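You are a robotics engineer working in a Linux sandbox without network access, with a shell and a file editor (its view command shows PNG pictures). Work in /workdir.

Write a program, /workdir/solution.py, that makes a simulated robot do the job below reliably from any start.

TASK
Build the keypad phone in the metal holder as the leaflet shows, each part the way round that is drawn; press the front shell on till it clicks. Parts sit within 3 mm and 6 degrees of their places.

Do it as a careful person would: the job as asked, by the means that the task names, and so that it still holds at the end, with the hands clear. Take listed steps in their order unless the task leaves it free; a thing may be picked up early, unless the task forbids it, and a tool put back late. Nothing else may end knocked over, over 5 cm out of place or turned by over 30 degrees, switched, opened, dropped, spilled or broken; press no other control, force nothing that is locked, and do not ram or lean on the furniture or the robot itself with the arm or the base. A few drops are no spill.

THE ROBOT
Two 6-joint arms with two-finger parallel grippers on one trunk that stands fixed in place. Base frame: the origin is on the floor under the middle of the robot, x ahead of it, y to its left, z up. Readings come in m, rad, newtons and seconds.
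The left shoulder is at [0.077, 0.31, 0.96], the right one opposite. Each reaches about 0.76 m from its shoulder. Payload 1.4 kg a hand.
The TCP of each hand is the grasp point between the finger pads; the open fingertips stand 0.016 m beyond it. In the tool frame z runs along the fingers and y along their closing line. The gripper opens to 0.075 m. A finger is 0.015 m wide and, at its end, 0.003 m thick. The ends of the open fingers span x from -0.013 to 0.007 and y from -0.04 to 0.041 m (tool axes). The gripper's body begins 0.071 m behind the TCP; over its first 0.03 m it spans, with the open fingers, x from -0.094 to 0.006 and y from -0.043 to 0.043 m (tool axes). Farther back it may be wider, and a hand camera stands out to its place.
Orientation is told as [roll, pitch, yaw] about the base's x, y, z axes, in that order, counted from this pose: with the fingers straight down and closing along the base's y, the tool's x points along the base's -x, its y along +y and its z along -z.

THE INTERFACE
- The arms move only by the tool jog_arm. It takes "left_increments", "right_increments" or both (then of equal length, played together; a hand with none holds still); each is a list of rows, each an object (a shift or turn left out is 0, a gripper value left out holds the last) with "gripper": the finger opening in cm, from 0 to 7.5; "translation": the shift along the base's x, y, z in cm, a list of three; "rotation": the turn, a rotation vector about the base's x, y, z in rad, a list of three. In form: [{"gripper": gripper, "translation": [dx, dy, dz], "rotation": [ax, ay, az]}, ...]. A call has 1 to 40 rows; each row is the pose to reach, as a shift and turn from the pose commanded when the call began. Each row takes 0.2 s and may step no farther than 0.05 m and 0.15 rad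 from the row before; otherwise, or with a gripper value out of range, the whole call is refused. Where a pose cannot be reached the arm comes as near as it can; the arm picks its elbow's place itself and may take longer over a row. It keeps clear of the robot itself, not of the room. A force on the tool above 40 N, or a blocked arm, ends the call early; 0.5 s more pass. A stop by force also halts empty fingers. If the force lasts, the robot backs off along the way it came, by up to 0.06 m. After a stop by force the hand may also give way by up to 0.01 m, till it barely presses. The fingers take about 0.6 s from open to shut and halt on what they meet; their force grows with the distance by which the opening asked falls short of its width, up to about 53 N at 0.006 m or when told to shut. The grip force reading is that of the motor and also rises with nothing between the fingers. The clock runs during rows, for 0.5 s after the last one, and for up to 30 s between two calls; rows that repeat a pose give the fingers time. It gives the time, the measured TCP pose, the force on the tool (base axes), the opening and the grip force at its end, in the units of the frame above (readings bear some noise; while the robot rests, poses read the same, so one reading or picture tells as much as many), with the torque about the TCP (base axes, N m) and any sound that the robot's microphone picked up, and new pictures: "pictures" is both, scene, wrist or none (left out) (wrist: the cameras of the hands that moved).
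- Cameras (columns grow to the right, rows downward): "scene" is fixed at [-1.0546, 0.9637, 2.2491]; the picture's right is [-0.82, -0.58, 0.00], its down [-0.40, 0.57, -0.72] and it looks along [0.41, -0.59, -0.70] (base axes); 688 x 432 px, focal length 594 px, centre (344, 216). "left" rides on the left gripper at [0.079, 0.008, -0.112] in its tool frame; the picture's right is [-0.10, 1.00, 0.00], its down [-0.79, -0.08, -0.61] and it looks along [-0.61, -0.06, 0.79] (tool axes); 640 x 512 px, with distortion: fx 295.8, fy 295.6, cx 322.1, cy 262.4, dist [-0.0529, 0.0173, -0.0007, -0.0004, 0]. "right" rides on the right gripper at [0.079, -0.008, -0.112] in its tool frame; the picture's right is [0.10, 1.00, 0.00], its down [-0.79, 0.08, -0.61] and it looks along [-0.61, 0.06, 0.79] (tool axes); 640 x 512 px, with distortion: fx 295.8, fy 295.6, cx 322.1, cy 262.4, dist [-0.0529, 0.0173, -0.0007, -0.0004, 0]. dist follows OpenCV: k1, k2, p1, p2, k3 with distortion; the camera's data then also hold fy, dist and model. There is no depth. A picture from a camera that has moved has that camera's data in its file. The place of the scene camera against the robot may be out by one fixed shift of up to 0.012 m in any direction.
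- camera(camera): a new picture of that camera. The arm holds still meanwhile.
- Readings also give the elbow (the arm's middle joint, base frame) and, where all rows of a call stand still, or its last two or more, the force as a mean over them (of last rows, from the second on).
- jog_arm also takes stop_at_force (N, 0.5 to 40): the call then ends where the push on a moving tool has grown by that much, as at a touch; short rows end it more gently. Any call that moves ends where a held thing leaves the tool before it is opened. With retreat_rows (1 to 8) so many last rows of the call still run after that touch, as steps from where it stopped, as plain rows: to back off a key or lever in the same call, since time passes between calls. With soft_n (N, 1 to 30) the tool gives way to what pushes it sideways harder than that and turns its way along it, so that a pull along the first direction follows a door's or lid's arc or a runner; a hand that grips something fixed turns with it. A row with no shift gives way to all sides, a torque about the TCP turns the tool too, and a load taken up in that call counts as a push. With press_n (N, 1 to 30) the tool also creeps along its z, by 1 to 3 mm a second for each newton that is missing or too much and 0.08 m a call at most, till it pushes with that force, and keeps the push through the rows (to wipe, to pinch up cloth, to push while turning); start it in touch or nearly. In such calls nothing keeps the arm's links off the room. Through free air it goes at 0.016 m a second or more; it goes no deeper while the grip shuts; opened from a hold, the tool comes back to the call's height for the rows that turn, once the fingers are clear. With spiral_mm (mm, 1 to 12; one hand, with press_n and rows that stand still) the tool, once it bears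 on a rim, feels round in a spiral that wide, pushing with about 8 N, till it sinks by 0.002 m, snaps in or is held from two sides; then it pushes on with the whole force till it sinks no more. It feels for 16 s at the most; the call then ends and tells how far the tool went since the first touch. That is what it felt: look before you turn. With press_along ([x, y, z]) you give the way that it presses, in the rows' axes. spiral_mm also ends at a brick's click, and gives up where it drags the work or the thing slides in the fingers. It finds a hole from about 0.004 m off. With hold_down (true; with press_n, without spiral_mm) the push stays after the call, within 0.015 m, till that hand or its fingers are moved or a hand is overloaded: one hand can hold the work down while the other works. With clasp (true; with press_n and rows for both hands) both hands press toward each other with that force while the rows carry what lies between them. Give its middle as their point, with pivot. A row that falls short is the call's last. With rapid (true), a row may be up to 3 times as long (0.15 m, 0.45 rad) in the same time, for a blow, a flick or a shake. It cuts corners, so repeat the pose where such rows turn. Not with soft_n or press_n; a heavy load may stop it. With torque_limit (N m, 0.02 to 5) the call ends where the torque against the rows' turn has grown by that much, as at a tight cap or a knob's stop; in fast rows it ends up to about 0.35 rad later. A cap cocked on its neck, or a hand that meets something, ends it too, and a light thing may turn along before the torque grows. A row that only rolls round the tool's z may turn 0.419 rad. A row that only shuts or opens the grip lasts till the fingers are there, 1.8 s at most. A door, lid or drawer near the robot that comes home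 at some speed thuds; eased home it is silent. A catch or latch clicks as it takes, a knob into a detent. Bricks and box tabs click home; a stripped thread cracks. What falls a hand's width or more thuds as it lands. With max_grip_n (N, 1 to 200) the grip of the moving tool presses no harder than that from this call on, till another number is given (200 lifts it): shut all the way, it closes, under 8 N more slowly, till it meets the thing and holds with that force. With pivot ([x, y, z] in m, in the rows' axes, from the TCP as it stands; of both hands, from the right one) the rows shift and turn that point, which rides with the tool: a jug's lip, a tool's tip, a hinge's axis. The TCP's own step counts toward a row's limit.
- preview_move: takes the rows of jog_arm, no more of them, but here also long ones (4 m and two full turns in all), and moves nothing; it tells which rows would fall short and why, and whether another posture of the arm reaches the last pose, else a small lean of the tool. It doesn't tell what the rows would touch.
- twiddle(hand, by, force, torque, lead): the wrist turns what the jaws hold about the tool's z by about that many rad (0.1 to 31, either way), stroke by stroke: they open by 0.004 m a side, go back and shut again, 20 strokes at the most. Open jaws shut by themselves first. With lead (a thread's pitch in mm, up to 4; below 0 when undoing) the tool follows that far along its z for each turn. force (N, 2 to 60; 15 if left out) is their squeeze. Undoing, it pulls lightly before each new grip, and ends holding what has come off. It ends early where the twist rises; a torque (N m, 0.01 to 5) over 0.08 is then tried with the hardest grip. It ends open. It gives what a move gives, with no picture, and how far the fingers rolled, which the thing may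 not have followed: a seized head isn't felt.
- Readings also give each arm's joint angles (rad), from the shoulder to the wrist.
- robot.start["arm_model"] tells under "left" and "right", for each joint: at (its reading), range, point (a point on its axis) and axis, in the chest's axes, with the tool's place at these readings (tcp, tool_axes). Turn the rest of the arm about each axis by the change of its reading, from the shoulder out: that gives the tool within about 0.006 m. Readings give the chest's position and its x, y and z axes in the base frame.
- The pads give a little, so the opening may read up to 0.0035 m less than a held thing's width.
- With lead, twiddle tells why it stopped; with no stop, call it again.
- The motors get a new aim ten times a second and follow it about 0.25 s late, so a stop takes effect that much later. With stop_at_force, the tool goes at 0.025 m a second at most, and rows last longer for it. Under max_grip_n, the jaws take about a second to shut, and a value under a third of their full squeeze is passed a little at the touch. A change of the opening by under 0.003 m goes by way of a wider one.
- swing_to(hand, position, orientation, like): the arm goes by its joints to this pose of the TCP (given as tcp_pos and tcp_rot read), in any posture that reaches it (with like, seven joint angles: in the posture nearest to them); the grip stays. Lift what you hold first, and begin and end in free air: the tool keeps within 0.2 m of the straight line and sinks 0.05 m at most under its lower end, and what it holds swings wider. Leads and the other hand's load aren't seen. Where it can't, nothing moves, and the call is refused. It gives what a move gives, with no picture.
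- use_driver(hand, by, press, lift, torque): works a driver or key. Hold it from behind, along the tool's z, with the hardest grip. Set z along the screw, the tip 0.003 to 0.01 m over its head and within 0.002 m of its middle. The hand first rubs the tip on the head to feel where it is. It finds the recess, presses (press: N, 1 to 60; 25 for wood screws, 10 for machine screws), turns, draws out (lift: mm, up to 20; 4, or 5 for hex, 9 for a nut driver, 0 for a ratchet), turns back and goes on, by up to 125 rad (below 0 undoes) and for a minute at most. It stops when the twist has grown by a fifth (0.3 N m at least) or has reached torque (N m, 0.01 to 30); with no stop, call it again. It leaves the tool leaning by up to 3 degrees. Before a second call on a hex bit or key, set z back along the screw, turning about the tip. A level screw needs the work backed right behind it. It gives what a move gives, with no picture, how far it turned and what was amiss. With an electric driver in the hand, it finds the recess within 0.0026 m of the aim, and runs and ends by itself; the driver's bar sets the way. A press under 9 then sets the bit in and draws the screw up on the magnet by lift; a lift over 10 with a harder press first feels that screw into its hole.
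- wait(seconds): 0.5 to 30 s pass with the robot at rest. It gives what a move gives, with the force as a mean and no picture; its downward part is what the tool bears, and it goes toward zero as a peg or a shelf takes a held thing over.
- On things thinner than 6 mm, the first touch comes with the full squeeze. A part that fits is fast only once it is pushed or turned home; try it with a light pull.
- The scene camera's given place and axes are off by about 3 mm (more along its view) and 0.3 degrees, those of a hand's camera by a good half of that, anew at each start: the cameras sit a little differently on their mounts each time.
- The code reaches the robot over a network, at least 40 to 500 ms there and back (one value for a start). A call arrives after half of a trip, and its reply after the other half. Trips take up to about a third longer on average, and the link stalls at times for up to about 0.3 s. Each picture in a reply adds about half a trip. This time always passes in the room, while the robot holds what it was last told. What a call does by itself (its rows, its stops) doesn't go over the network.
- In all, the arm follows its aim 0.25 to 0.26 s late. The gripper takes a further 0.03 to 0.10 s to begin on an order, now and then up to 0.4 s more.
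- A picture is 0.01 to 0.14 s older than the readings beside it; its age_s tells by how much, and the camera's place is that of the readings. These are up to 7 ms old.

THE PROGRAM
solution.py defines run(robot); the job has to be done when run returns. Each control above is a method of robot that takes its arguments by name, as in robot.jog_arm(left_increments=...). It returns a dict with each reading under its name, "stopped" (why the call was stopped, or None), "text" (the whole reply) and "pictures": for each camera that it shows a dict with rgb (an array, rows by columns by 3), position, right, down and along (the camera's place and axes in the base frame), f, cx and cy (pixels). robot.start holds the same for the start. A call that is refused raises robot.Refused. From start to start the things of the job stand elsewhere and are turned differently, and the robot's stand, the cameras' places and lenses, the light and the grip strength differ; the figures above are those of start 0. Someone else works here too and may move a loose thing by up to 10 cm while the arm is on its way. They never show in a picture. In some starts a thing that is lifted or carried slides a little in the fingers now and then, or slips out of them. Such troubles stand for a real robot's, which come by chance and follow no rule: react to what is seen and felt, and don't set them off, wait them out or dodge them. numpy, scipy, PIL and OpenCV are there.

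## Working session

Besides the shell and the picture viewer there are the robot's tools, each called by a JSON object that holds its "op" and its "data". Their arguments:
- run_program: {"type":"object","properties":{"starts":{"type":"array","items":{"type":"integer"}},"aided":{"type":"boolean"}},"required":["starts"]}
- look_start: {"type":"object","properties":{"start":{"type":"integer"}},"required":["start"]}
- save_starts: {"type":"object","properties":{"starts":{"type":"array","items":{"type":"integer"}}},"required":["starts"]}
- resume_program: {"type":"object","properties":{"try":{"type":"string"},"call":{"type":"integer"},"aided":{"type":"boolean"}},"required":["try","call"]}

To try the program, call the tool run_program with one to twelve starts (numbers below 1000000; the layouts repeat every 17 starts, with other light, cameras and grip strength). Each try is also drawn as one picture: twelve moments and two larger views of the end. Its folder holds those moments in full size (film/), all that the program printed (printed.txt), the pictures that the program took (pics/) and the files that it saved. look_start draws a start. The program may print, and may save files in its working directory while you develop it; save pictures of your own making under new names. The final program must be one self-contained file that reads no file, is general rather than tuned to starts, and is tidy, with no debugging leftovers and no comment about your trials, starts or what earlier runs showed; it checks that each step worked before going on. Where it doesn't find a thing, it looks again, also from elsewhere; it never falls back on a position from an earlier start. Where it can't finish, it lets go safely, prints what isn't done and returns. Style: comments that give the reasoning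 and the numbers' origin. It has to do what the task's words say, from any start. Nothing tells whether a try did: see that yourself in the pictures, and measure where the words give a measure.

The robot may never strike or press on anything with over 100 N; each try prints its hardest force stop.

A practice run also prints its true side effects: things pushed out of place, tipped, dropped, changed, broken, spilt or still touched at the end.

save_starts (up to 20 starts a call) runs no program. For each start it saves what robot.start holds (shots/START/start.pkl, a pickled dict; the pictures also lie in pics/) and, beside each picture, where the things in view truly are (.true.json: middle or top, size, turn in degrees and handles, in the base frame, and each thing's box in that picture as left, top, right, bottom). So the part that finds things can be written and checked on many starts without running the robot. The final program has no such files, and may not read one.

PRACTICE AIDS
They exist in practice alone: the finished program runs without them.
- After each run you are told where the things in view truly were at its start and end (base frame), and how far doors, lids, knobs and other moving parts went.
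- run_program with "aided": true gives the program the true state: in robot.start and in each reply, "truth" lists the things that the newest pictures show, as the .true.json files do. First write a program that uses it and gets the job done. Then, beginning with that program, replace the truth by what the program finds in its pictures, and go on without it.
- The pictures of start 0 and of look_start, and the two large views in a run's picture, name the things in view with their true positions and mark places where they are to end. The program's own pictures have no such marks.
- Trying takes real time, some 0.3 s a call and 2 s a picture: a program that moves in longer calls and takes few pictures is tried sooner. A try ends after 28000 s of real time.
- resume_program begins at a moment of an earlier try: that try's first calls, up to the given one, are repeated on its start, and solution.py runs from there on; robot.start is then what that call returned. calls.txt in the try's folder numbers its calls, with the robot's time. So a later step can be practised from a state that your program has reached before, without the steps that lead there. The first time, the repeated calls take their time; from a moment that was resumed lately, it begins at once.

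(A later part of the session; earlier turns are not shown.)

```bash
cd /workdir; cat src/e_world.py src/f_plan.py
```

```text
# --------------------------------------------------------------------------
# What is where.
# --------------------------------------------------------------------------

class Thing:
    def __init__(self, name, shape, height=STAND, lying=(6, 2)):
        self.name, self.shape = name, shape
        self.height = height         # where its underside is expected,
        self.lying = lying           # and how sure that and its levelness are (mm, degrees)
        self.estimate = None         # its pose in the room, or in the hand that holds it
        self.known = False
        self.hand = None
        self.fit = None              # the fit that confirmed it in the last picture


class World:
    def __init__(self, robot, things):
        self.kalman = Filter()
        self.arms = [Arm(robot, side, self.kalman) for side in ('left', 'right')]
        self.things = things
        for thing in things:
            thing.estimate = self.kalman.add(np.eye(4), np.eye(6))
        self.arm = self.picture = None       # the newest picture, and whose it is

    def locate(self, thing):
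        pose, rows = thing.estimate.value, self.kalman.rows(thing.estimate)
        if thing.hand is None:
            return pose, rows
        tool, tool_rows = thing.hand.tool()
        return tool @ pose, rows + adjoint(inv(pose)) @ tool_rows

    def pose(self, thing):
        return self.locate(thing)[0]

    def relative(self, base, thing):
        """A thing's pose and rows in the axes of a (pose, rows) pair."""
        pose, rows = self.locate(thing)
        pose = inv(base[0]) @ pose
        return pose, rows - adjoint(inv(pose)) @ base[1]

    def hand_over(self, thing, hand):
        """From now on the thing moves with this hand; with None, it stays where it is."""
        self.kalman.recast(thing.estimate, *(self.relative(hand.tool(), thing) if hand else self.locate(thing)))
        thing.hand = hand

    def turn(self, thing, yaw):
        """Counts a thing's axes as turned, where it looks the same so."""
        self.kalman.recast(thing.estimate, thing.estimate.value @ flat(yaw=yaw),
                           adjoint(flat(yaw=-yaw)) @ self.kalman.rows(thing.estimate))

    def centre(self, part, grip):
        """Closing fingers push a part into their middle and turn it flat against them."""
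        into_part = adjoint(inv(part.estimate.value))
        self.kalman.loosen(part.estimate, into_part @ np.diag([0.5, 3, 0.4, 0.05, 0.015, 0.1]) ** 2 @ into_part.T)
        squeeze = into_part @ np.diag([50, 0.15, 50, 0.015, 1, 0.008]) ** 2 @ into_part.T
        self.kalman.update(lambda: (part.estimate.value, self.kalman.rows(part.estimate)),
                           inv(grip), inv(squeeze), np.zeros(6))

    def pin(self, thing, base, place, play):
        """Takes in that a thing is at a place on a base, within a play (a covariance)."""
        self.kalman.update(lambda: self.relative(self.locate(base), thing), place, inv(play), np.zeros(6))

    def neighbours(self, pose, distance, but):
        return [thing for thing in self.things if thing.known and thing is not but and
                norm((self.pose(thing) - pose)[:2, 3]) < distance + norm(thing.shape.size[:2]) / 2]

    def visibility(self, thing, pose, alone=False):
        """A function that tells which of the thing's edge points the newest picture shows."""
        camera, shape = self.arm.camera()[0], thing.shape
        screens = [(gripper_solids(self.arm.opening), self.arm.mount.value, 1.5)]
        for other in () if alone else self.neighbours(camera @ pose, norm(shape.size[:2]) / 2 + 50, thing):
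            screens.append((other.shape.solids, inv(self.pose(other)) @ camera, 0.4))

        def visible(pose):
            points = mapped(pose, shape.points)
            shown = shape.facing(inv(pose)[:3, 3]) & self.picture.covers(points)
            points *= 1 - 2 / norm(points, axis=1, keepdims=True)    # clear of what it lies on
            for solids, frame, margin in screens:
                shown[shown] = ~hidden(solids, frame[:3, 3], mapped(frame, points[shown]), margin)
            return np.flatnonzero(shown)
        return visible

    def fit_floor(self, shape, pose):
        """The errors of a fit that no number of edge points averages away."""
        distance, size = norm(pose[:3, 3]), norm(shape.size[:2])
        blur = 0.25 * distance / self.picture.focal[0]
        ray = pose[:3, 3] @ pose[:3, :3] / distance
        floor = np.diag([blur] * 3 + [2.5 * blur / size] * 3) ** 2
        # A small thing's size in the picture errs alike every time, so it tells little of its distance.
        floor[:3, :3] += np.outer(ray, ray) * ((1.5 + (45 / size) ** 2) * blur * distance / size) ** 2
        return floor

    def take_in(self, fit, shape, predict):
        soften = inv(np.eye(6) + fit.weights @ self.fit_floor(shape, fit.pose))
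        self.kalman.update(predict, fit.pose, soften @ fit.weights, soften @ fit.pull)

    def fit_known(self, thing, leeway=0):
        """A known thing's fit where it is expected, or None."""
        expected, rows = self.relative(self.arm.camera(), thing)
        if norm(expected[:3, 3]) > 330 + thing.shape.size[1]:
            return None
        doubt = self.kalman.doubt(rows) + leeway
        held = thing.hand is not None        # then it lies in the fingers' shadow
        fit = self.picture.fit(thing.shape, expected, doubt + self.fit_floor(thing.shape, expected),
                               self.visibility(thing, expected), lenient=held)
        if not fit or len(fit.found) < 10 or fit.cost > 25:
            return None
        if fit.share < (0.35 if held else 0.45 if len(fit.found) > 80 else 0.58):
            return None
        # Sought more than some 9 mm around, a few edges may fit anything.
        return fit if np.trace(doubt[:2, :2]) < 2 * 3 ** 2 or self.plausible(thing, fit) else None

    def track(self, thing, leeway=0, least=0):
        """Confirms a known thing; with leeway (a covariance), also if it has moved that much."""
        fit = self.fit_known(thing, leeway)
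        if not fit or fit.share < least:
            return False
        self.kalman.loosen(thing.estimate, leeway)
        self.take_in(fit, thing.shape, lambda: self.relative(self.arm.camera(), thing))
        thing.fit = fit
        return True

    def agree(self, fits, a, b):
        """Whether two things' fits lie to each other as their estimates do."""
        pose, rows = self.relative(self.locate(a), b)
        doubt = self.kalman.doubt(rows)
        for thing, carry in ((a, adjoint(inv(pose))), (b, np.eye(6))):
            blur = inv(fits[thing].weights + inv(spread(30, 30, 10, 10))) + self.fit_floor(thing.shape, fits[thing].pose)
            doubt = doubt + carry @ blur @ carry.T
        error = twist(inv(fits[a].pose @ pose) @ fits[b].pose)
        return error @ inv(doubt) @ error < 30

    def track_all(self):
        """Gives how many of the large things in view are confirmed, less how many are not."""
        things = [thing for thing in self.things if thing.known and thing.hand in (None, self.arm)]
        fits = {thing: fit for thing in things if (fit := self.fit_known(thing))}
        # The first fit pins the camera down for the others. A thing that was moved
        # would mislead, so it is the clearest of those that most others agree with.
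        ranks = {a: (sum(self.agree(fits, a, b) for b in fits), fits[a].merit) for a in fits}
        balance = 0
        for thing in sorted(things, key=lambda thing: ranks.get(thing, (0, 0)), reverse=True):
            pose = self.relative(self.arm.camera(), thing)[0]
            if self.track(thing):
                balance += not thing.shape.is_small
            elif norm(pose[:3, 3]) < 300 and len(self.visibility(thing, pose)(pose)) > 80:
                balance -= not thing.shape.is_small
        return balance

    def look(self, arm):
        """Takes in the picture that came with the arm's last move."""
        self.arm, self.picture = arm, Picture(arm.reply['pictures'][arm.side])
        for thing in self.things:
            thing.fit = None
        if self.track_all() < -1:        # then it is the arm that is misjudged
            print('RECAL', arm.robot.n)  #D
            for thing in self.things:
                thing.fit = None
            self.kalman.loosen(arm.errors, ARM_ERRORS / 2)
            self.track_all()

    def calibrate(self):
        """The open fingers in the picture tell how the camera sits on the hand."""
        mount, shape = self.arm.mount, fingers_shape(self.arm.opening)

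        def predict():
            return inv(mount.value), -adjoint(mount.value) @ self.kalman.rows(mount)
        expected, rows = predict()
        doubt = self.kalman.doubt(rows) + self.fit_floor(shape, expected)
        fit = self.picture.fit(shape, expected, doubt, lambda pose: np.arange(len(shape.points)))
        if fit and fit.share > 0.7:
            self.take_in(fit, shape, predict)
            return True
        return False

    def plausible(self, thing, fit):
        """Whether a fit is good enough to take for the thing, found anew."""
        shape = thing.shape
        facing = shape.facing(inv(fit.pose)[:3, 3])
        facing, found = (np.bincount(shape.group[which], minlength=len(shape.groups)) for which in (facing, fit.found))
        if (min(fit.shares.values()) < 0.4 or (found < np.minimum(10, 0.3 * facing)).any()
                or len(fit.shown) < min(90, 0.55 * facing.sum()) or fit.cost > 20):
            return False

        def colour(points):
            return np.median(sample(self.picture.log, self.picture.project(mapped(fit.pose, points))), 0)

        if shape.is_small:
            # Any clutter gives so short an outline some edges: the mark and the colour must fit too.
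            marks = fit.shown[shape.group[fit.shown] == 1]
            around, within = (colour(shape.points[marks] + out * shape.outward[marks]) for out in (1, -1.4))
            if thing.name == 'motor' and np.diff(within - around).min() < 0.08:
                return False             # its mark is blue, unlike the holder's screws
            return fit.share + fit.shares.get('mark', 0) > 1.45 and norm(np.diff(around) + shape.tint) < 0.3
        if thing.name == 'keypad':       # the mended phone has the same keys in a green shell
            if colour(np.array([(x, y, 4) for x in (-22.5, 22.5) for y in range(-20, 21, 5)])) @ CUES['green'] > 0.2:
                return False
        # The edges of parts that lie in a row can pass for half of a mat's end.
        return fit.share > 0.68 and fit.shares.get('ends', 1) > 0.6

    def seek(self, thing, within=lambda pose: True):
        """Searches the whole of the newest picture for a thing."""
        camera, camera_rows = self.arm.camera()
        shape, picture = thing.shape, self.picture
        blocked = np.zeros(picture.rgb.shape[:2], np.float32)
        for side in (-1, 1):
            finger = np.r_[FINGER_POINTS, [(x, y, -60) for x in (9, -60) for y in (0, 26)]]
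            finger = (finger + [0, self.arm.opening / 2, 0]) * [1, side, 1]
            pixels = picture.project(mapped(inv(self.arm.mount.value), finger))
            cv2.fillConvexPoly(blocked, cv2.convexHull(pixels.astype(np.int32)), 1)
        blocked = cv2.dilate(blocked, np.ones((7, 7)))
        prior = spread(15, *thing.lying, 15)
        best = None
        for pose in filter(within, picture.proposals(shape, camera, thing.height, blocked)):
            fits = []
            # An outline looks the same either way round, so both ways compete.
            for yaw in (0, math.pi) if shape.turns == 1 else (0,):
                expected = inv(camera) @ pose @ flat(yaw=yaw)
                unsure = self.kalman.doubt(adjoint(inv(expected)) @ camera_rows)
                # The proposal is where the picture shows the thing, whatever its distance.
                ray = expected[:3, 3] @ expected[:3, :3] / norm(expected[:3, 3])
                scope = spread(0.4 + norm(shape.size) / 80, 0.1, thing.lying[1] / 2, 3)
                scope[:3, :3] += np.outer(ray, ray) * (thing.lying[0] ** 2 + unsure[2, 2]) / 2
                scope[3:5, 3:5] += unsure[3:5, 3:5]
                # A small part may lie higher than expected, on what would otherwise hide it.
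                visible = self.visibility(thing, expected, alone=shape.is_small)
                fits.append(picture.fit(shape, expected, prior + unsure, visible, scope))
            fit = max(filter(None, fits), key=lambda fit: fit.merit, default=None)
            # Of a part that the picture's border or a finger cuts, a corner would fit several ways round.
            whole = fit and (shape.size[0] > 80 or len(self.visibility(thing, fit.pose, alone=True)(fit.pose))
                             > 0.85 * shape.facing(inv(fit.pose)[:3, 3]).sum())
            if whole and self.plausible(thing, fit) and (best is None or fit.merit > best.merit):
                best = fit
            if best and best.share > 0.85 and len(best.found) > 90:
                break
        if best is None:
            return False
        found = camera @ best.pose
        self.kalman.reset(thing.estimate, flat(*found[:2, 3], thing.height, yaw_of(found)), prior)
        thing.known, thing.hand, thing.fit = True, None, best
        self.take_in(best, shape, lambda: self.relative(self.arm.camera(), thing))
        return True




# --------------------------------------------------------------------------
# Choosing how to move a part.
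# --------------------------------------------------------------------------

LEANS = np.arange(0, 41, 5) * DEGREE     # beyond 40 degrees the camera comes too low
PAD = np.array([(x, 0, FINGERTIP[2] - back) for back in np.arange(0, 12, 0.5)
                for x in np.arange(7, -6 - 0.7 * back, -0.5)])
GAPS = (1.6, 2.5, 4.5)                   # the gripper takes no step under 3 mm
BENCH = np.array([[0, 0, 1, -TABLE]])


def hand_pose(x, y, z, yaw=0.0, lean=0.0):
    """Fingers down, and leaning so that they point away from the camera's side."""
    return flat(x, y, z, yaw) @ motion([0, 0, 0, 0, -lean, 0]) @ FINGERS_DOWN


class Grip:
    """A way to hold a part: where the tool is in the part's axes."""

    def __init__(self, quarter, lean, width, top, tip, along):
        self.width, self.lean, self.tip = width, lean, tip
        self.family = quarter, along
        pose = hand_pose(0, 0, 0, 0, lean)
        pose = raised(pose, tip - mapped(pose, FINGERTIP)[2])
        pad = mapped(pose, PAD)
        # The stretch of the pads that touches the part lies around the point along it.
        self.pose = flat(yaw=quarter * math.pi / 2) @ flat(along - pad[pad[:, 2] < top, 0].mean()) @ pose
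        self.cost = 0.0


class Part(Thing):
    def __init__(self, name, shape, parent, seat, entry, holds, **lying):
        super().__init__(name, shape, **lying)
        self.parent = parent
        self.seats = [flat(*seat, math.tau * k / shape.turns) for k in range(shape.turns)]
        self.entry = entry           # how high over its seat it must be to pass the guides
        self.home = None             # (mat, pose on it) where it is laid out
        self.rests = []              # (thing, pose on it) where it can wait for a new grip
        self.pad = None              # (part, point on it): a flat top in the phone to set a small part on
        self.checks = 0              # how often it was looked at in its seat
        self.installed = False
        self.grips = []
        # A hold is the fingertips' height over the underside, then for holds off
        # the middle: how far off, and the width and height of what is gripped.
        for rank, (tip, *other) in enumerate(holds):
            for quarter, lean in itertools.product(range(4), LEANS):
                along, width, top = other or (0, shape.size[1 - quarter % 2], shape.size[2])
                # Under 10 mm the first touch comes with the full squeeze, and the fingers hide the part.
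                if 10 < width < 60 and (quarter % 2 or not other):
                    self.grips.append(Grip(quarter, lean, width, top, tip, along))
                    # A steep lean gives the camera a grazing view, with glare.
                    self.grips[-1].cost = rank + 0.06 * abs(lean / DEGREE - 10) + 0.05 * max(0, lean / DEGREE - 20) ** 2


class Move:
    """Taking a part with a grip to a pose on another thing."""

    def __init__(self, arm, grip, gaps, base, place, seating, cost):
        self.arm, self.grip = arm, grip
        self.gaps = gaps             # between fingers and part, before taking it and after leaving it
        self.base, self.place, self.seating, self.cost = base, place, seating, cost

    def onto(self, base, point):
        """The move that ends, turned the same way, at a point on another part of the phone."""
        return Move(self.arm, self.grip, (GAPS[1], GAPS[1]), base, flat(*point, yaw_of(self.place)), False, self.cost)


class Planner:
    def __init__(self, world, is_clear):
        self.world, self.is_clear = world, is_clear

    def room(self, part, pose, grip, gap, solids):
        """How far the fingers, opened by the gap, stay from everything beside them."""
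        points = np.concatenate([(FINGER_POINTS + [0, grip.width / 2 + out, 0]) * [1, side, 1]
                                 for side in (-1, 1) for out in (0, gap)])
        points = mapped(pose @ grip.pose, points)
        room = 9.0
        for solid in solids:
            distances = points @ solid[:, :3].T + solid[:, 3]
            # Heights are known better, and a soft arm may brush a top: 0.3 mm do there.
            distances[:, solid[:, 2] > 0.9] *= 5
            room = min(room, distances.max(1).min())
        return room

    def options(self, part, pose):
        """The cost and the fingers' gap for each arm and grip that can hold the part at a pose."""
        solids = [BENCH]
        for thing in self.world.neighbours(pose, 110, part):
            solids += [solid @ inv(self.world.pose(thing)) for solid in thing.shape.solids]
        options = {}
        for grip in part.grips:
            slacks = {}
            for arm in self.world.arms:
                joints = arm.chain.inverse(raised(pose @ grip.pose, 25))
                if arm.chain.slack(joints) > 0.09 and joints[2] > 0.4:
                    # Near a joint's end, or with a straight elbow, the arm is hard to steer.
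                    slacks[arm] = 0.1 / arm.chain.slack(joints) + 4 * max(0, 0.9 - joints[2])
            if slacks:
                room, gap = max((min(self.room(part, pose, grip, gap, solids), gap + 1), gap) for gap in GAPS)
                if room > 0.7:
                    options.update({(arm, grip): (cost + 3 * max(0, 2.2 - room) + 0.3 * (max(GAPS) - gap), gap)
                                    for arm, cost in slacks.items()})
        return options

    def moves(self, part, start, taking, base, place, seating):
        """All moves from a pose with these options to a place, the best first."""
        end = self.world.pose(base) @ place
        leaving = self.options(part, end)
        turn = abs(yaw_of(inv(start) @ end))
        return sorted((Move(*key, (taking[key][1], leaving[key][1]), base, place, seating,
                            key[1].cost + taking[key][0] + leaving[key][0] + 0.3 * turn)
                       for key in taking if key in leaving), key=lambda move: move.cost)

    def plan(self, part, start):
        """The next move: into the seat if one grip does it, or else onto a rest; or None."""
        answers = {}

        def is_clear(arm, grip, pose):
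            known = answers.setdefault((arm, grip.family, pose.tobytes()), {})
            if grip.lean not in known:
                # More lean only brings the hand nearer to the trunk.
                known[grip.lean] = (all(clear for lean, clear in known.items() if lean < grip.lean)
                                    and self.is_clear(arm, pose @ grip.pose))
            return known[grip.lean]

        def first_clear(moves, start):
            for move in moves:
                stops = [move, move.onto(*part.pad)] if part.pad else [move]
                ends = [start] + [self.world.pose(stop.base) @ stop.place for stop in stops]
                if all(is_clear(move.arm, move.grip, end) for end in ends):
                    return move
            return None

        def seating(start):
            taking = self.options(part, start)
            moves = [move for seat in part.seats for move in self.moves(part, start, taking, part.parent, seat, True)]
            return sorted(moves, key=lambda move: move.cost), taking

        moves, taking = seating(start)
        best = first_clear(moves, start)
        limit = best.cost if best else math.inf
        for base, place in part.rests if limit > 6 else ():
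            if base.known:
                rest = self.world.pose(base) @ place
                first, second = self.moves(part, start, taking, base, place, False), seating(rest)[0]
                if first and second and first[0].cost + second[0].cost + 4 < limit:
                    first, second = first_clear(first, start), first_clear(second, rest)
                    if first and second and first.cost + second.cost + 4 < limit:
                        best, limit = first, first.cost + second.cost + 4
        return best
```

```bash
cd /workdir; sed -n 1,290p src/g_job.py
```

```text
# --------------------------------------------------------------------------
# The job.
# --------------------------------------------------------------------------

GRIP_FORCE = 15          # N; the parts weigh a few grams
MOVED = spread(4, 1.5, 3, 7)             # how far a thing that was nudged is sought around its place
PUSH = 4.0               # commanded beyond the seat; the arm gives about 1 mm for each newton
BAR = np.array([0, -1.0, 12.8])          # on the front shell, between its windows
SLID = np.diag([2.5, 0.3, 2.5, 0.03, 0.15, 0.03]) ** 2   # how a part can slide between the pads (tool axes)


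class Setback(Failure):
    """A step went wrong in a way that another try can mend."""


def lay_out():
    """The holder, the mats, and the parts in the leaflet's order."""
    fixed = (0.1, 0.05)
    holder = Thing('holder', holder_shape(), PLATE, fixed)
    rear = Part('rear shell', rear_shape(), holder, (0, 0, 0), 4,
                [(0.6,), (1.4,), (6, 53, 50, 12), (6, -53, 50, 12)], lying=(6, 10))
    board = Part('main board', board_shape(), rear, (0, 0, 9.1), 3.1, [(-3,), (0.3,)])
    battery = Part('battery', battery_shape(), rear, (0, -24.05, 1.2), 3, [(2.9,), (3.6,)])
    torch = Part('torch', torch_shape(), rear, (0, 48.15, 1.2), 3, [(2.9,), (3.6,)])
    speaker = Part('loudspeaker', speaker_shape(), rear, (0, 14.1, 1.2), 3, [(2.9,), (3.6,)])
    motor = Part('motor', motor_shape(), rear, (9.5, 32.1, 1.2), 3, [(2.9,), (3.6,)])
    lens = Part('rear camera', lens_shape(), rear, (-9.5, 32.1, 1.2), 3, [(2.9,), (3.6,)])
    earpiece = Part('earpiece', earpiece_shape(), board, (0, 49.5, 1.25), 2, [(1.9,), (0.8,)])
    display = Part('display', display_shape(), board, (0, 20.3, 1.25), 2, [(0.8,), (1.9,)])
    keypad = Part('keypad', keypad_shape(), board, (0, -29, 1.25), 2, [(0.8,), (1.9,)])
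    front = Part('front shell', front_shape(), rear, (0, 0, 4), 9, [(6,), (8.6,)], height=MAT + 2, lying=(5, 4))
    mats = []
    for name, length, homes in (
            ('left mat', 270, {rear: (50, -65), battery: (-45, -90), speaker: (-45, -10), lens: (-45, 45),
                               motor: (-45, 100), torch: (40, 60)}),
            ('right mat', 290, {board: (-50, -80), display: (45, -100), earpiece: (45, -25), keypad: (45, 55),
                                front: (-50, 75)})):
        stands = [(*home, *(0.7 * part.shape.size[[1, 0] if part in (speaker, torch) else [0, 1]]))
                  for part, home in homes.items() if part is not front]
        mats.append(Thing(name, mat_shape(length, stands), TABLE, fixed))
        for part, home in homes.items():
            part.home = mats[-1], flat(*home, (MAT if part is front else STAND) - TABLE)
    crosswise = [flat(yaw=side * angle * DEGREE) for side in (-1, 1) for angle in (90, 78, 102, 66, 114)]
    rear.rests = [(holder, turn) for turn in crosswise]
    for part, stand in ((battery, battery), (display, display), (front, board), (board, board), (keypad, keypad)):
        part.rests = [(stand.home[0], stand.home[1] @ turn) for turn in crosswise]
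    for part in (earpiece, display, keypad):     # both arms reach the board's stand
        part.rests += [(board.home[0], board.home[1] @ flat(yaw=yaw)) for yaw in (0, math.pi)]
    for part in (torch, speaker, motor, lens):
        part.pad = battery, (0, 8, 6.7)
    earpiece.pad = board, (0, 21, 1.25)
    return holder, mats, [rear, battery, torch, speaker, motor, lens, board, earpiece, display, keypad, front]


class Job:
    def __init__(self, robot):
        self.robot = robot
        self.holder, self.mats, self.parts = lay_out()
        self.rear, self.motor, self.front = (self.parts[k] for k in (0, 4, -1))
        # Large things are sought first: they explain edges that small ones might be taken for.
        by_size = sorted(self.parts, key=lambda part: -norm(part.shape.size))
        self.world = World(robot, [self.holder] + by_size[:3] + self.mats + by_size[3:])
        self.planner = Planner(self.world, self.is_clear)
        self.busy = list(self.world.arms)        # the arms that are not parked
        self.hold = self.taken_from = None       # the last part's move, and where the part lay
        self.is_gauged = False                   # whether a touch has told how the part lies in the fingers
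        self.unseen = 0                          # pictures in a row that did not show it there
        self.peels, self.is_peeled = 0, False    # see peel()

    def park(self, arm):
        arm.go(hand_pose(280, -430 * arm.chain.mirror, 920), look=False)
        self.busy.remove(arm)

    def make_way(self, arm):
        for other in [other for other in self.busy if other is not arm]:
            self.park(other)

    def is_clear(self, arm, goal):
        self.make_way(arm)
        return arm.is_clear(goal)

    def go(self, arm, goal, opening=None):
        """Moves one arm, with the other out of its way, and looks."""
        self.make_way(arm)
        self.busy = [arm]
        arm.go(goal, opening)
        self.look(arm)
        self.note('go', twist(inv(arm.tool()[0]) @ goal)[:3] @ goal[:3, :3].T * -1)  #D

    def note(self, *words):  #D
        np.set_printoptions(precision=2, suppress=True, linewidth=200)  #D
        print(f'[{self.robot.n} {self.world.arm.reply["time"]:.0f}s {self.world.arm.side[0]}]', *words, '|', ' '.join(f'{t.name[:6]}:{t.fit.share:.2f}/{t.fit.cost:.0f}' for t in self.world.things if t.fit))  #D
#D
    def look(self, arm):
        self.world.look(arm)
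        if arm.opening > 8 and not any(part.hand is arm for part in self.parts):
            self.world.calibrate()

    # ---- finding ----

    def reach(self, point, tip, arm=None):
        """An arm and a pose, as upright as may be, that bring a point of the tool to a point in the room."""
        arms = [arm] if arm else sorted(self.world.arms, key=lambda arm: norm(point[:2] - arm.chain.points[0, :2]))
        for arm, lean in itertools.product(arms, LEANS):
            outward = point[:2] - arm.chain.points[0, :2]
            goal = hand_pose(*point, 0.6 * math.atan2(outward[1], outward[0]), lean) @ inv(flat(*tip))
            joints = arm.chain.inverse(goal)
            if arm.chain.slack(joints) > 0.1 and joints[2] > 0.6 and self.is_clear(arm, goal):
                return arm, goal
        return None, None

    def view(self, point, distance, arm=None, ahead=0):
        """Looks at a point along the fingers, or with the hand so far ahead of it; False if no arm gets there."""
        arm, goal = self.reach(point, (ahead, 0, distance), arm)
        if arm:
            self.go(arm, goal, 75)
        return arm is not None

    def is_free(self, thing, pose):
        """Whether a thing that is sought can lie at a pose."""
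        if thing in self.mats:
            return self.holder.known and (pose[1, 3] > self.world.pose(self.holder)[1, 3]) == (thing is self.mats[0])
        return not any(norm((self.world.pose(other) - pose)[:2, 3]) < 5 for other in self.parts
                       if other.known and other.fit and other.shape.is_small)

    def notice(self):
        """Seeks all that is still unknown in the newest picture."""
        for thing in self.world.things:
            if not thing.known and self.world.seek(thing, functools.partial(self.is_free, thing)):
                self.note('found', thing.name, self.world.pose(thing)[:3, 3], round(yaw_of(self.world.pose(thing)) / DEGREE, 1), round(tilt_of(self.world.pose(thing)) / DEGREE, 1), thing.fit.shares)  #D
                if thing in self.mats and self.world.pose(thing)[0, 1] < 0:
                    self.world.turn(thing, math.pi)

    def find(self, thing, around):
        """Looks over the bench, outward from a point, from high up and then from nearer."""
        grid = [np.array([x, y, STAND]) for x in (270, 380, 490, 590) for y in range(-280, 321, 150)]
        grid.sort(key=lambda point: norm(point - around))
        views = [(around, 130), (around, 65)] + [(point, 130) for point in grid[:4]]
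        views += [(point, 65) for point in grid[:6]] + [(point, 110) for point in grid[4:]]
        for point, distance in views:
            if not thing.known and self.view(point, distance):
                self.notice()
        if not thing.known:
            raise Failure(f'the {thing.name} is nowhere to be seen')

    def survey(self):
        """Each arm learns its errors at the holder, then looks over its mat."""
        self.find(self.holder, np.array([430, 30, STAND]))
        for arm in sorted(self.world.arms, key=lambda arm: arm not in self.busy):
            for ahead, aside in ((0, 0), (-70, 140), (50, 140)):
                if self.view(self.world.pose(self.holder)[:3, 3] + [ahead, -aside * arm.chain.mirror, 0], 130, arm):
                    self.notice()
        for part in self.parts:
            mat, home = part.home
            if mat.known and not part.known and self.view((self.world.pose(mat) @ home)[:3, 3], 65):
                self.notice()
        for mat in self.mats:
            self.check_mat(mat)

    def check_mat(self, mat):
        """A mat has few edges. Where most of its parts lie aside of their stands, it is misjudged."""
        shifts = [mapped(inv(self.world.pose(mat)), self.world.pose(part)[:3, 3]) - part.home[1][:3, 3]
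                  for part in self.parts[1:-1] if part.known and part.home[0] is mat]
        if mat.known and len(shifts) > 2 and norm(shift := np.median(shifts, 0)[:2]) > 8:
            self.note('MAT', shift)  #D
            self.world.kalman.reset(mat.estimate, self.world.pose(mat) @ flat(*shift), spread(3, 0.1, 0.05, 1))

    # ---- moving a part ----

    def lying(self, part):
        """A loose part's pose. A tilt within the fit's errors is taken for none."""
        pose = self.world.pose(part)
        return levelled(pose) if tilt_of(pose) < 3 * DEGREE else pose

    def confirm(self, part):
        """Makes sure that the newest picture shows a loose part where it is thought to be."""
        if not part.fit and not self.world.track(part, MOVED):
            part.known = False
            self.notice()
            raise Setback(f'the {part.name} is not where it was')

    def holds(self, part):
        """The fingers shut all the way when a part slips out."""
        return part.hand is not None and part.hand.opening > 0.5 * min(part.shape.size[:2])

    def confirm_held(self, part):
        """Makes sure that the part is in the hand, and measures it anew if it has slid."""
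        if not self.holds(part):
            raise Setback(f'the {part.name} has slipped out')
        share = part.fit.share if part.fit and part.fit.cost < 14 else 0
        into_part = adjoint(inv(part.estimate.value))
        # It counts as slid only if it fits clearly better elsewhere.
        if share < 0.8 and self.world.track(part, into_part @ SLID @ into_part.T, max(0.62, share + 0.18)):
            self.is_gauged = False
            self.note('slid', twist(self.hold.grip.pose @ part.estimate.value), share)  #D
        self.unseen = 0 if part.fit else self.unseen + 1
        if not part.fit: self.note('unseen')  #D
        if self.unseen > 2:
            raise Setback(f'the {part.name} is not to be seen in the fingers')

    def pick(self, part, move):
        arm, grip, world = move.arm, move.grip, self.world
        opening = min(75, grip.width + 2 * move.gaps[0])
        planned = self.lying(part)
        self.go(arm, raised(planned @ grip.pose, 50), max(opening, 40))
        self.confirm(part)
        if part is self.rear:
            self.notice()        # it may lie across another part
        if np.abs(mapped(planned, part.shape.corners) - mapped(self.lying(part), part.shape.corners)).max() > 8:
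            raise Setback(f'the {part.name} has moved')

        def approach(height):
            """Gives how far the fingertips end from the grip: along the pads, across them, and up."""
            self.go(arm, raised(self.lying(part) @ grip.pose, height), opening)
            self.confirm(part)
            goal = self.lying(part) @ grip.pose
            miss = mapped(arm.tool()[0], FINGERTIP) - mapped(goal, FINGERTIP)
            return np.abs(miss @ flat(yaw=yaw_of(goal))[:3, :3])

        hover = part.shape.size[2] - grip.tip + 3 + 60 * tilt_of(self.lying(part))
        approach(hover + 6)
        for _ in range(4):
            miss = approach(hover)
            self.note('hover', miss)  #D
            if miss[0] < 2.5 and miss[1] < 0.5 * move.gaps[0]:
                break
        for attempt in range(7):
            miss = approach(0)
            self.note('down', miss)  #D
            if (miss < np.array([1.3, 1.0, 0.5]) * (1 + 0.15 * attempt)).all():
                break
        else:
            raise Setback(f'the fingers do not get down around the {part.name}')
        arm.grip(0, relief=0.5, max_grip_n=GRIP_FORCE)
        self.hold, self.taken_from, self.is_gauged, self.unseen = move, self.lying(part), False, 0
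        world.hand_over(part, arm)
        self.note('shut', round(arm.opening, 2), grip.width, arm.reply[arm.side + '_finger_force'])  #D
        if not grip.width - 4.5 < arm.opening < grip.width + 2.5:
            self.release(part, 4)
            raise Setback(f'the fingers did not close on the {part.name}')
        world.centre(part, grip.pose)
        before = part.estimate.value  #D
        under = self.lying_under(part) if part is self.rear and not self.is_peeled else None
        if under:
            self.peel(part, under)
        else:
            arm.follow(arm.rise(22), look=True)
            self.look(arm)
            self.confirm_held(part)
        self.note('lifted', round(arm.opening, 2), twist(inv(grip.pose) @ inv(part.estimate.value)), twist(inv(before) @ part.estimate.value))  #D

    def lying_under(self, part):
        """Another part that this one lies across, or None."""
        for other in self.parts:
            if other.known and other is not part:
                points = mapped(inv(self.world.pose(part)) @ self.world.pose(other), other.shape.points)
                if (np.abs(points[:, :2]) < part.shape.size[:2] / 2).all(1).any():
                    return other
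        return None

    def peel(self, part, under):
        """Lifts a part off another, whose ribs may be caught in it.

        It is rolled about its long edge, which meanwhile holds the other down.
        Each new try rolls farther and presses harder.
        """
        arm, world = part.hand, self.world
        side = np.sign((inv(world.pose(part)) @ world.pose(under))[0, 3])
        edge = inv(arm.tool()[0]) @ world.pose(part) @ flat(side * part.shape.size[0] / 2)
        angle, push = min(14 + 3 * self.peels, 20) * DEGREE, min(6 + 3 * self.peels, 12)
        self.peels += 1
        stages = [(0, 0), (0, -push), (angle / 2, -push), (angle, -push), (angle, 16), (0, 28)]
        path = [raised(arm.command @ edge @ motion([0, 0, 0, 0, side * roll, 0]) @ inv(edge), height)
                for a, b in itertools.pairwise(stages) for roll, height in np.linspace(a, b, 7)[1:]]
        arm.follow(path, look=True)
        self.look(arm)
        self.confirm_held(part)
        if not under.fit and not world.track(under, MOVED):
            under.known = False
            raise Setback(f'the {under.name} has come up with the {part.name}')
        self.is_peeled = True

    def offsets(self, part, base, place):
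        """Where the corners of the part's underside are, from their places."""
        corners = part.shape.corners
        return mapped(inv(self.world.pose(base) @ place) @ self.world.pose(part), corners) - corners

    def miss(self, part, move):
```

```bash
cd /workdir; sed -n 291,530p src/g_job.py; cat dev/addon.py
```

```text
        """How far the held part's worst corner is aside of its place, and how high the part is."""
        self.confirm_held(part)
        slide = twist(move.grip.pose @ part.estimate.value)
        if move.seating and (norm(slide[:3]) > 5 or norm(slide[3:]) > 12 * DEGREE):
            raise Setback(f'the {part.name} has slid in the fingers')
        offsets = self.offsets(part, move.base, move.place)
        self.note('at', offsets.mean(0), norm(offsets[:, :2], axis=1).max().round(2), np.sqrt(np.diag(self.world.kalman.doubt(self.world.relative(self.world.locate(move.base), part)[1]))[:3]), move.arm.reply[move.arm.side + '_ft_force'])  #D
        return norm(offsets[:, :2], axis=1).max(), offsets[:, 2].mean()

    def carry(self, part, move, height):
        """Brings the held part to a height over its place."""
        self.go(move.arm, raised(self.world.pose(move.base) @ move.place @ inv(part.estimate.value), height))
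        return self.miss(part, move)

    def touch_down(self, part, move):
        """Brings the held part down on a stand or a pad.

        One picture cannot tell a small part's distance from the camera; the
        height of what it touches does.
        """
        self.carry(part, move, 15)
        for attempt in range(8):
            aside, height = self.carry(part, move, 3)
            # A stand is 0.7 times as wide as its part; a pad is wider than it.
            tolerance = 4 if move.base in self.parts else (0.15 + 0.01 * attempt) * min(*part.shape.size[:2], 15) + 0.3
            if aside < tolerance:
                move.arm.sink(height + PUSH + 1)
                self.look(move.arm)
                self.confirm_held(part)
                heights = self.offsets(part, move.base, move.place)[:, 2]
                self.note('TOUCH', heights, move.arm.reply[move.arm.side + '_ft_force'])  #D
                # Its lowest corner touches; as the arm is soft, a tilted part is turned half way back.
                self.world.pin(part, move.base, raised(move.place, np.ptp(heights) / 4), spread(50, 0.15, 50, 50))
                self.is_gauged = True
                if self.miss(part, move)[0] < 1.3 * tolerance:
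                    return
        raise Setback(f'the {part.name} does not come down where it should')

    def insert(self, part, move):
        """Sets the held part into its seat. Each try begins above the guides."""
        arm, world = move.arm, self.world

        def is_down(limit):
            world.kalman.loosen(move.base.estimate, spread(0.08, 0.01, 0.01, 0.05))     # it has play too
            self.look(arm)
            if part is self.front and self.has_clicked():
                return True
            aside, height = self.miss(part, move)
            return height < limit and aside < 1

        hover = part.entry + 1.5
        if not part.pad:
            self.carry(part, move, hover + 16)
            self.carry(part, move, hover + 4)
        for attempt in range(12):
            if part.pad and not self.is_gauged:
                self.touch_down(part, move.onto(*part.pad))
                self.carry(part, move, hover + 5)
            aside, height = self.carry(part, move, hover)
            if aside > 0.6 + 0.06 * attempt or (part.pad and not self.is_gauged):
                continue
            arm.sink(height + (2 * PUSH if part is self.front else PUSH))
            self.note('sunk')  #D
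            if is_down(1.0):
                return
            offset = world.pose(move.base)[:3, :3] @ move.place[:3, :3] @ self.offsets(part, move.base, move.place).mean(0)
            if norm(offset[:2]) < 1.8:
                arm.rub(-np.r_[offset[:2], 2])
                self.note('rubbed')  #D
                # Below the chamfer, what holds it up is the fingertips: it will drop the rest.
                if is_down(np.clip(part.entry - 1.3, 1, 3)):
                    return
        raise Setback(f'the {part.name} does not go into its place')

    def release(self, part, gap):
        """Opens the fingers by a gap and draws them straight up."""
        arm = part.hand
        self.world.hand_over(part, None)
        arm.grip(arm.opening + 0.5 + 2 * gap)        # the pads had given by 0.5 mm
        self.world.kalman.loosen(part.estimate, spread(0.5, 0.6, 2, 1.5))
        arm.follow(arm.rise(25), look=True)
        self.look(arm)

    def seat_near(self, part):
        """Of the seats that are the same to a part, the one it is nearest to; and its corners' offsets."""
        return min(((seat, self.offsets(part, part.parent, seat)) for seat in part.seats), key=lambda pair: norm(pair[1]))

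    def check_seat(self, part):
        """Looks at a part that was put in from more nearly above: one view cannot tell high from near."""
        world = self.world
        self.view(world.pose(part)[:3, 3], 45, world.arm, ahead=30)
        self.confirm(part)
        seat, offsets = self.seat_near(part)
        self.note('SEAT', part.name, offsets.mean(0), norm(offsets[:, :2], axis=1).max().round(2), offsets[:, 2])  #D
        # The front shell may still ride on its catches. What comes out alike again and again is a bias
        # of the pictures, so the limits grow, though not to the 3 mm that the task allows.
        slack = 0.3 * min(part.checks, 3)
        part.checks += 1
        if (norm(offsets[:, :2], axis=1).max() > 1.6 + slack
                or offsets[:, 2].max() > (3.5 if part is self.front else 1.45 + slack)):
            return False
        # From here on it is a landmark for its base, within the pocket's play.
        size = norm(part.shape.size[:2])
        world.kalman.loosen(part.estimate, spread(0.1, 0.2, 20 / size, 10 / size))
        world.pin(part, part.parent, seat, spread(0.3, 2 if part is self.front else 0.2, 15 / size, 40 / size))
        return True

    def way_back(self, part):
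        """The move that lays the held part down again: on its pad, where it lay, or from the phone onto its stand."""
        if part.pad:
            return self.hold.onto(*part.pad)
        arm, grip, gap = self.hold.arm, self.hold.grip, self.hold.gaps[0]
        place = inv(self.world.pose(self.holder)) @ self.taken_from
        moves = [Move(arm, grip, (gap, gap), self.holder, place, False, math.inf)]
        mat, home = part.home
        if mat.known and part is not self.rear and (np.abs(place[:2, 3]) < self.rear.shape.size[:2] / 2).all():
            for quarter in range(4):
                turned = home @ flat(yaw=quarter * math.pi / 2)
                moves += self.planner.moves(part, self.taken_from, {(arm, grip): (0, gap)}, mat, turned, False)
        return min(moves, key=lambda move: move.cost)

    def recover(self, part):
        """After a setback: what is still held is laid down again, and the hand goes up."""
        arm = part.hand or self.world.arm
        if self.holds(part):
            back = self.way_back(part)
            with contextlib.suppress(Setback, Stopped):
                self.touch_down(part, back)
                return self.release(part, back.gaps[1])
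            # Failing that, the tool goes to where it would be with the part as it was taken.
            with contextlib.suppress(Stopped):
                for height in (15, 5, 1) if self.holds(part) else ():
                    self.go(arm, raised(self.world.pose(back.base) @ back.place @ back.grip.pose, height))
        if part.hand:
            self.release(part, 2.5)
        else:
            arm.follow(arm.rise(25), look=True)
            self.look(arm)

    def advance(self, part):
        """Takes a part one move further: onto a stand for a new grip, or into its seat."""
        mat, home = part.home
        if part is self.motor and mat.known:         # it is round, but laid out square to its mat
            self.world.turn(part, yaw_of(inv(self.world.pose(part)) @ self.world.pose(mat)))
        move = self.planner.plan(part, self.lying(part))
        if move is None:
            part.known = False
            raise Setback(f'no grip on the {part.name} takes it to its seat')
        self.note('PLAN', part.name, move.arm.side, 'lean', round(move.grip.lean / DEGREE), 'tip', move.grip.tip, 'width', move.grip.width, 'gaps', move.gaps, 'to', move.base.name, round(yaw_of(move.place) / DEGREE), 'yaw', round(move.arm.chain.heading(self.lying(part) @ move.grip.pose)[1] / DEGREE), 'cost', round(move.cost, 1))  #D
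        move.grip.cost += 0.7        # should this fail, other grips get their turn
        self.pick(part, move)
        if move.seating:
            self.insert(part, move)
        else:
            self.touch_down(part, move)
        self.release(part, move.gaps[1])

    def has_clicked(self):
        return any(arm.clicked for arm in self.world.arms)

    def install(self, part):
        for arm in self.world.arms:
            arm.clicked = False
        for _ in range(14):
            try:
                mat, home = part.home
                self.find(part, self.world.pose(part)[:3, 3] if part.estimate.value[2, 3] else
                          (self.world.pose(mat) @ home)[:3, 3])
                if np.abs(self.seat_near(part)[1]).max() < 4:
                    # A front shell that has clicked must not be lifted: the whole phone would come along.
                    if self.check_seat(part) or (part is self.front and self.has_clicked()):
                        part.installed = True
                        return
                    print(f'Trying again: the {part.name} is not down in its seat.')
                self.advance(part)
            except (Setback, Stopped) as setback:
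                print(f'Trying again: {setback}.')
                self.setbacks = getattr(self, 'setbacks', 0) + 1  #D
                if self.setbacks > LIMIT: raise Failure('too many setbacks')  #D
                self.recover(part)
        raise Failure(f'the {part.name} could not be fitted')

    def snap(self):
        """Unless it clicked when it was pushed on, presses the front shell with the shut fingertips."""
        world, front = self.world, self.front
        if self.has_clicked():
            return
        arm, goal = self.reach(mapped(world.pose(front), BAR), FINGERTIP)
        if arm is None:
            raise Failure('the front shell is out of reach')
        hold = inv(world.pose(front)) @ goal
        for depth in (12, 22, 32):       # each mm gives 0.5 to 1 N
            for height in (25, 8, 3, 3, 3, 3):
                self.go(arm, raised(world.pose(front) @ hold, height), 0)
                self.confirm(front)
                miss = mapped(inv(world.pose(front)) @ arm.tool()[0], FINGERTIP) - BAR
                self.note('over', miss)  #D
                if height == 3 and norm(miss[:2]) < 2:
                    break
            arm.sink(miss[2] + depth)
            self.note('PRESS', depth, arm.clicked, arm.reply[arm.side + '_ft_force'], mapped(inv(world.pose(front)) @ arm.tool()[0], FINGERTIP) - BAR)  #D
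            world.kalman.loosen(front.estimate, spread(0.3, 1.5, 1, 0.3))
            arm.follow(arm.rise(25), look=True)
            self.look(arm)
            self.note('after', twist(inv(world.pose(front.parent) @ front.seats[0]) @ world.pose(front)))  #D
            if self.has_clicked():
                return
        raise Failure('the front shell does not click')

    def withdraw(self):
        """Lays down what is still held and takes the hands away."""
        steps = [functools.partial(self.recover, part) for part in self.parts if part.hand]
        for step in steps + [functools.partial(self.park, arm) for arm in self.busy]:
            try:
                step()
            except (Failure, self.robot.Refused) as failure:
                print(f'While withdrawing: {failure}.')


def run(robot):
    job = Job(robot)
    job = restore(job)  #D
    if job.holder.known: job.survey = lambda: None  #D
    try:
        job.survey()
        for part in job.parts:
            if part.installed: continue  #D
            checkpoint(job, part.name)  #D
            job.install(part)
        checkpoint(job, 'press')  #D
        job.snap()
        print('The phone is built, and its front shell has clicked on.')
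    except (Failure, robot.Refused) as failure:
        undone = [f'fitting the {part.name}' for part in job.parts if not part.installed]
        print(f'Giving up: {failure}. Not done: {", ".join(undone + ["pressing the front shell on"])}.')
    finally:
        job.withdraw()


# ---- development only ----
import pickle, sys, time, traceback, glob, os
RESUME = None
LIMIT = 6
def checkpoint(job, name):
    w = job.world
    if not isinstance(job.robot, Recorder): return
    start = dict(job.robot.start); start['pictures'] = {h: {a: b for a, b in p.items() if a != 'rgb'} for h, p in start['pictures'].items()}
    state = dict(start=start, n=job.robot.n, cov=w.kalman.covariance, values=[e.value for e in w.kalman.estimates], busy=[a.side for a in job.busy], arm=w.arm.side,
                 things={t.name: (t.known, getattr(t, 'installed', False)) for t in w.things},
                 arms=[{k: getattr(a, k) for k in ('reading', 'opening', 'command', 'sag', 'effects', 'landings')} for a in w.arms], time=w.arm.reply['time'])
    pickle.dump(state, open(f'cp_{name.replace(" ", "_")}.pkl', 'wb'))
    print(f'CP {name} call {job.robot.n}')
def load_state(robot, file):
    s = pickle.load(open(file, 'rb')); now = robot.__dict__.get('now', robot.start); robot.start = s['start']; job = Job(robot); w = job.world
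    w.kalman.covariance = s['cov']
    for e, v in zip(w.kalman.estimates, s['values']): e.value = v
    for t in w.things: t.known, t.installed = s['things'][t.name]
    for a, d in zip(w.arms, s['arms']): a.__dict__.update(d); a.reply = dict(a.reply, time=s['time'])
    job.busy = [a for a in w.arms if a.side in s['busy']]; w.arm = [a for a in w.arms if a.side == s['arm']][0]; robot.n = s['n']
    if 'time' in now: print('resumed', now['time'], s['time'], (w.arm.read(now) - w.arm.reading)[:3, 3].round(2))
    return job
def restore(job):
    return load_state(job.robot, RESUME) if RESUME else job
class Recorder:
    def __init__(s, robot):
        s.robot = robot; s.start = robot.start; s.Refused = robot.Refused; s.n = 0; s.f = open('log.pkl', 'wb'); s.dump('start', {}, robot.start)
    def dump(s, name, k, r):
        r = dict(r); r['pictures'] = {h: {a: b for a, b in p.items() if a != 'rgb'} for h, p in r.get('pictures', {}).items()}
        pickle.dump((s.n, name, k, r, time.time()), s.f); s.f.flush()
    def __getattr__(s, name):
        def call(**k):
            r = getattr(s.robot, name)(**k); s.n += 1; s.dump(name, k, r); return r
        return call
_look = World.look
def _collect(w, arm):
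    _look(w, arm)
    if isinstance(arm.robot, Recorder):
        with open('col.pkl', 'ab') as f:
            pickle.dump(dict(n=arm.robot.n, side=arm.side, data={k: v for k, v in arm.reply['pictures'][arm.side].items() if k != 'rgb'}, cam=arm.camera()[0], mount=arm.mount.value, opening=arm.opening,
                things={t.name: (w.pose(t), t.hand is not None, getattr(t, 'installed', False), t.fit.share if t.fit else 0) for t in w.things if t.known}), f)
World.look = _collect
_run = run
def run(robot):
    t = time.time(); out = sys.stdout
    rec = Recorder(robot)
    if RESUME: rec.now, rec.start = rec.start, pickle.load(open(RESUME, 'rb'))['start']
    class Tee:
        def __init__(s): s.f = open('notes.txt', 'w'); s.skip = False
        def write(s, text):
            s.f.write(text); s.f.flush()
            if (text.startswith('[') and text.endswith(('l]', 'r]'))) or text.startswith('CP '): s.skip = True
            if not s.skip: out.write(text)
            if text.endswith('\n'): s.skip = False
        def flush(s): pass
    sys.stdout = Tee()
    try: _run(rec)
    except Exception: print(traceback.format_exc()[-700:])
    finally: sys.stdout = out
    print('real seconds', round(time.time() - t))
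```

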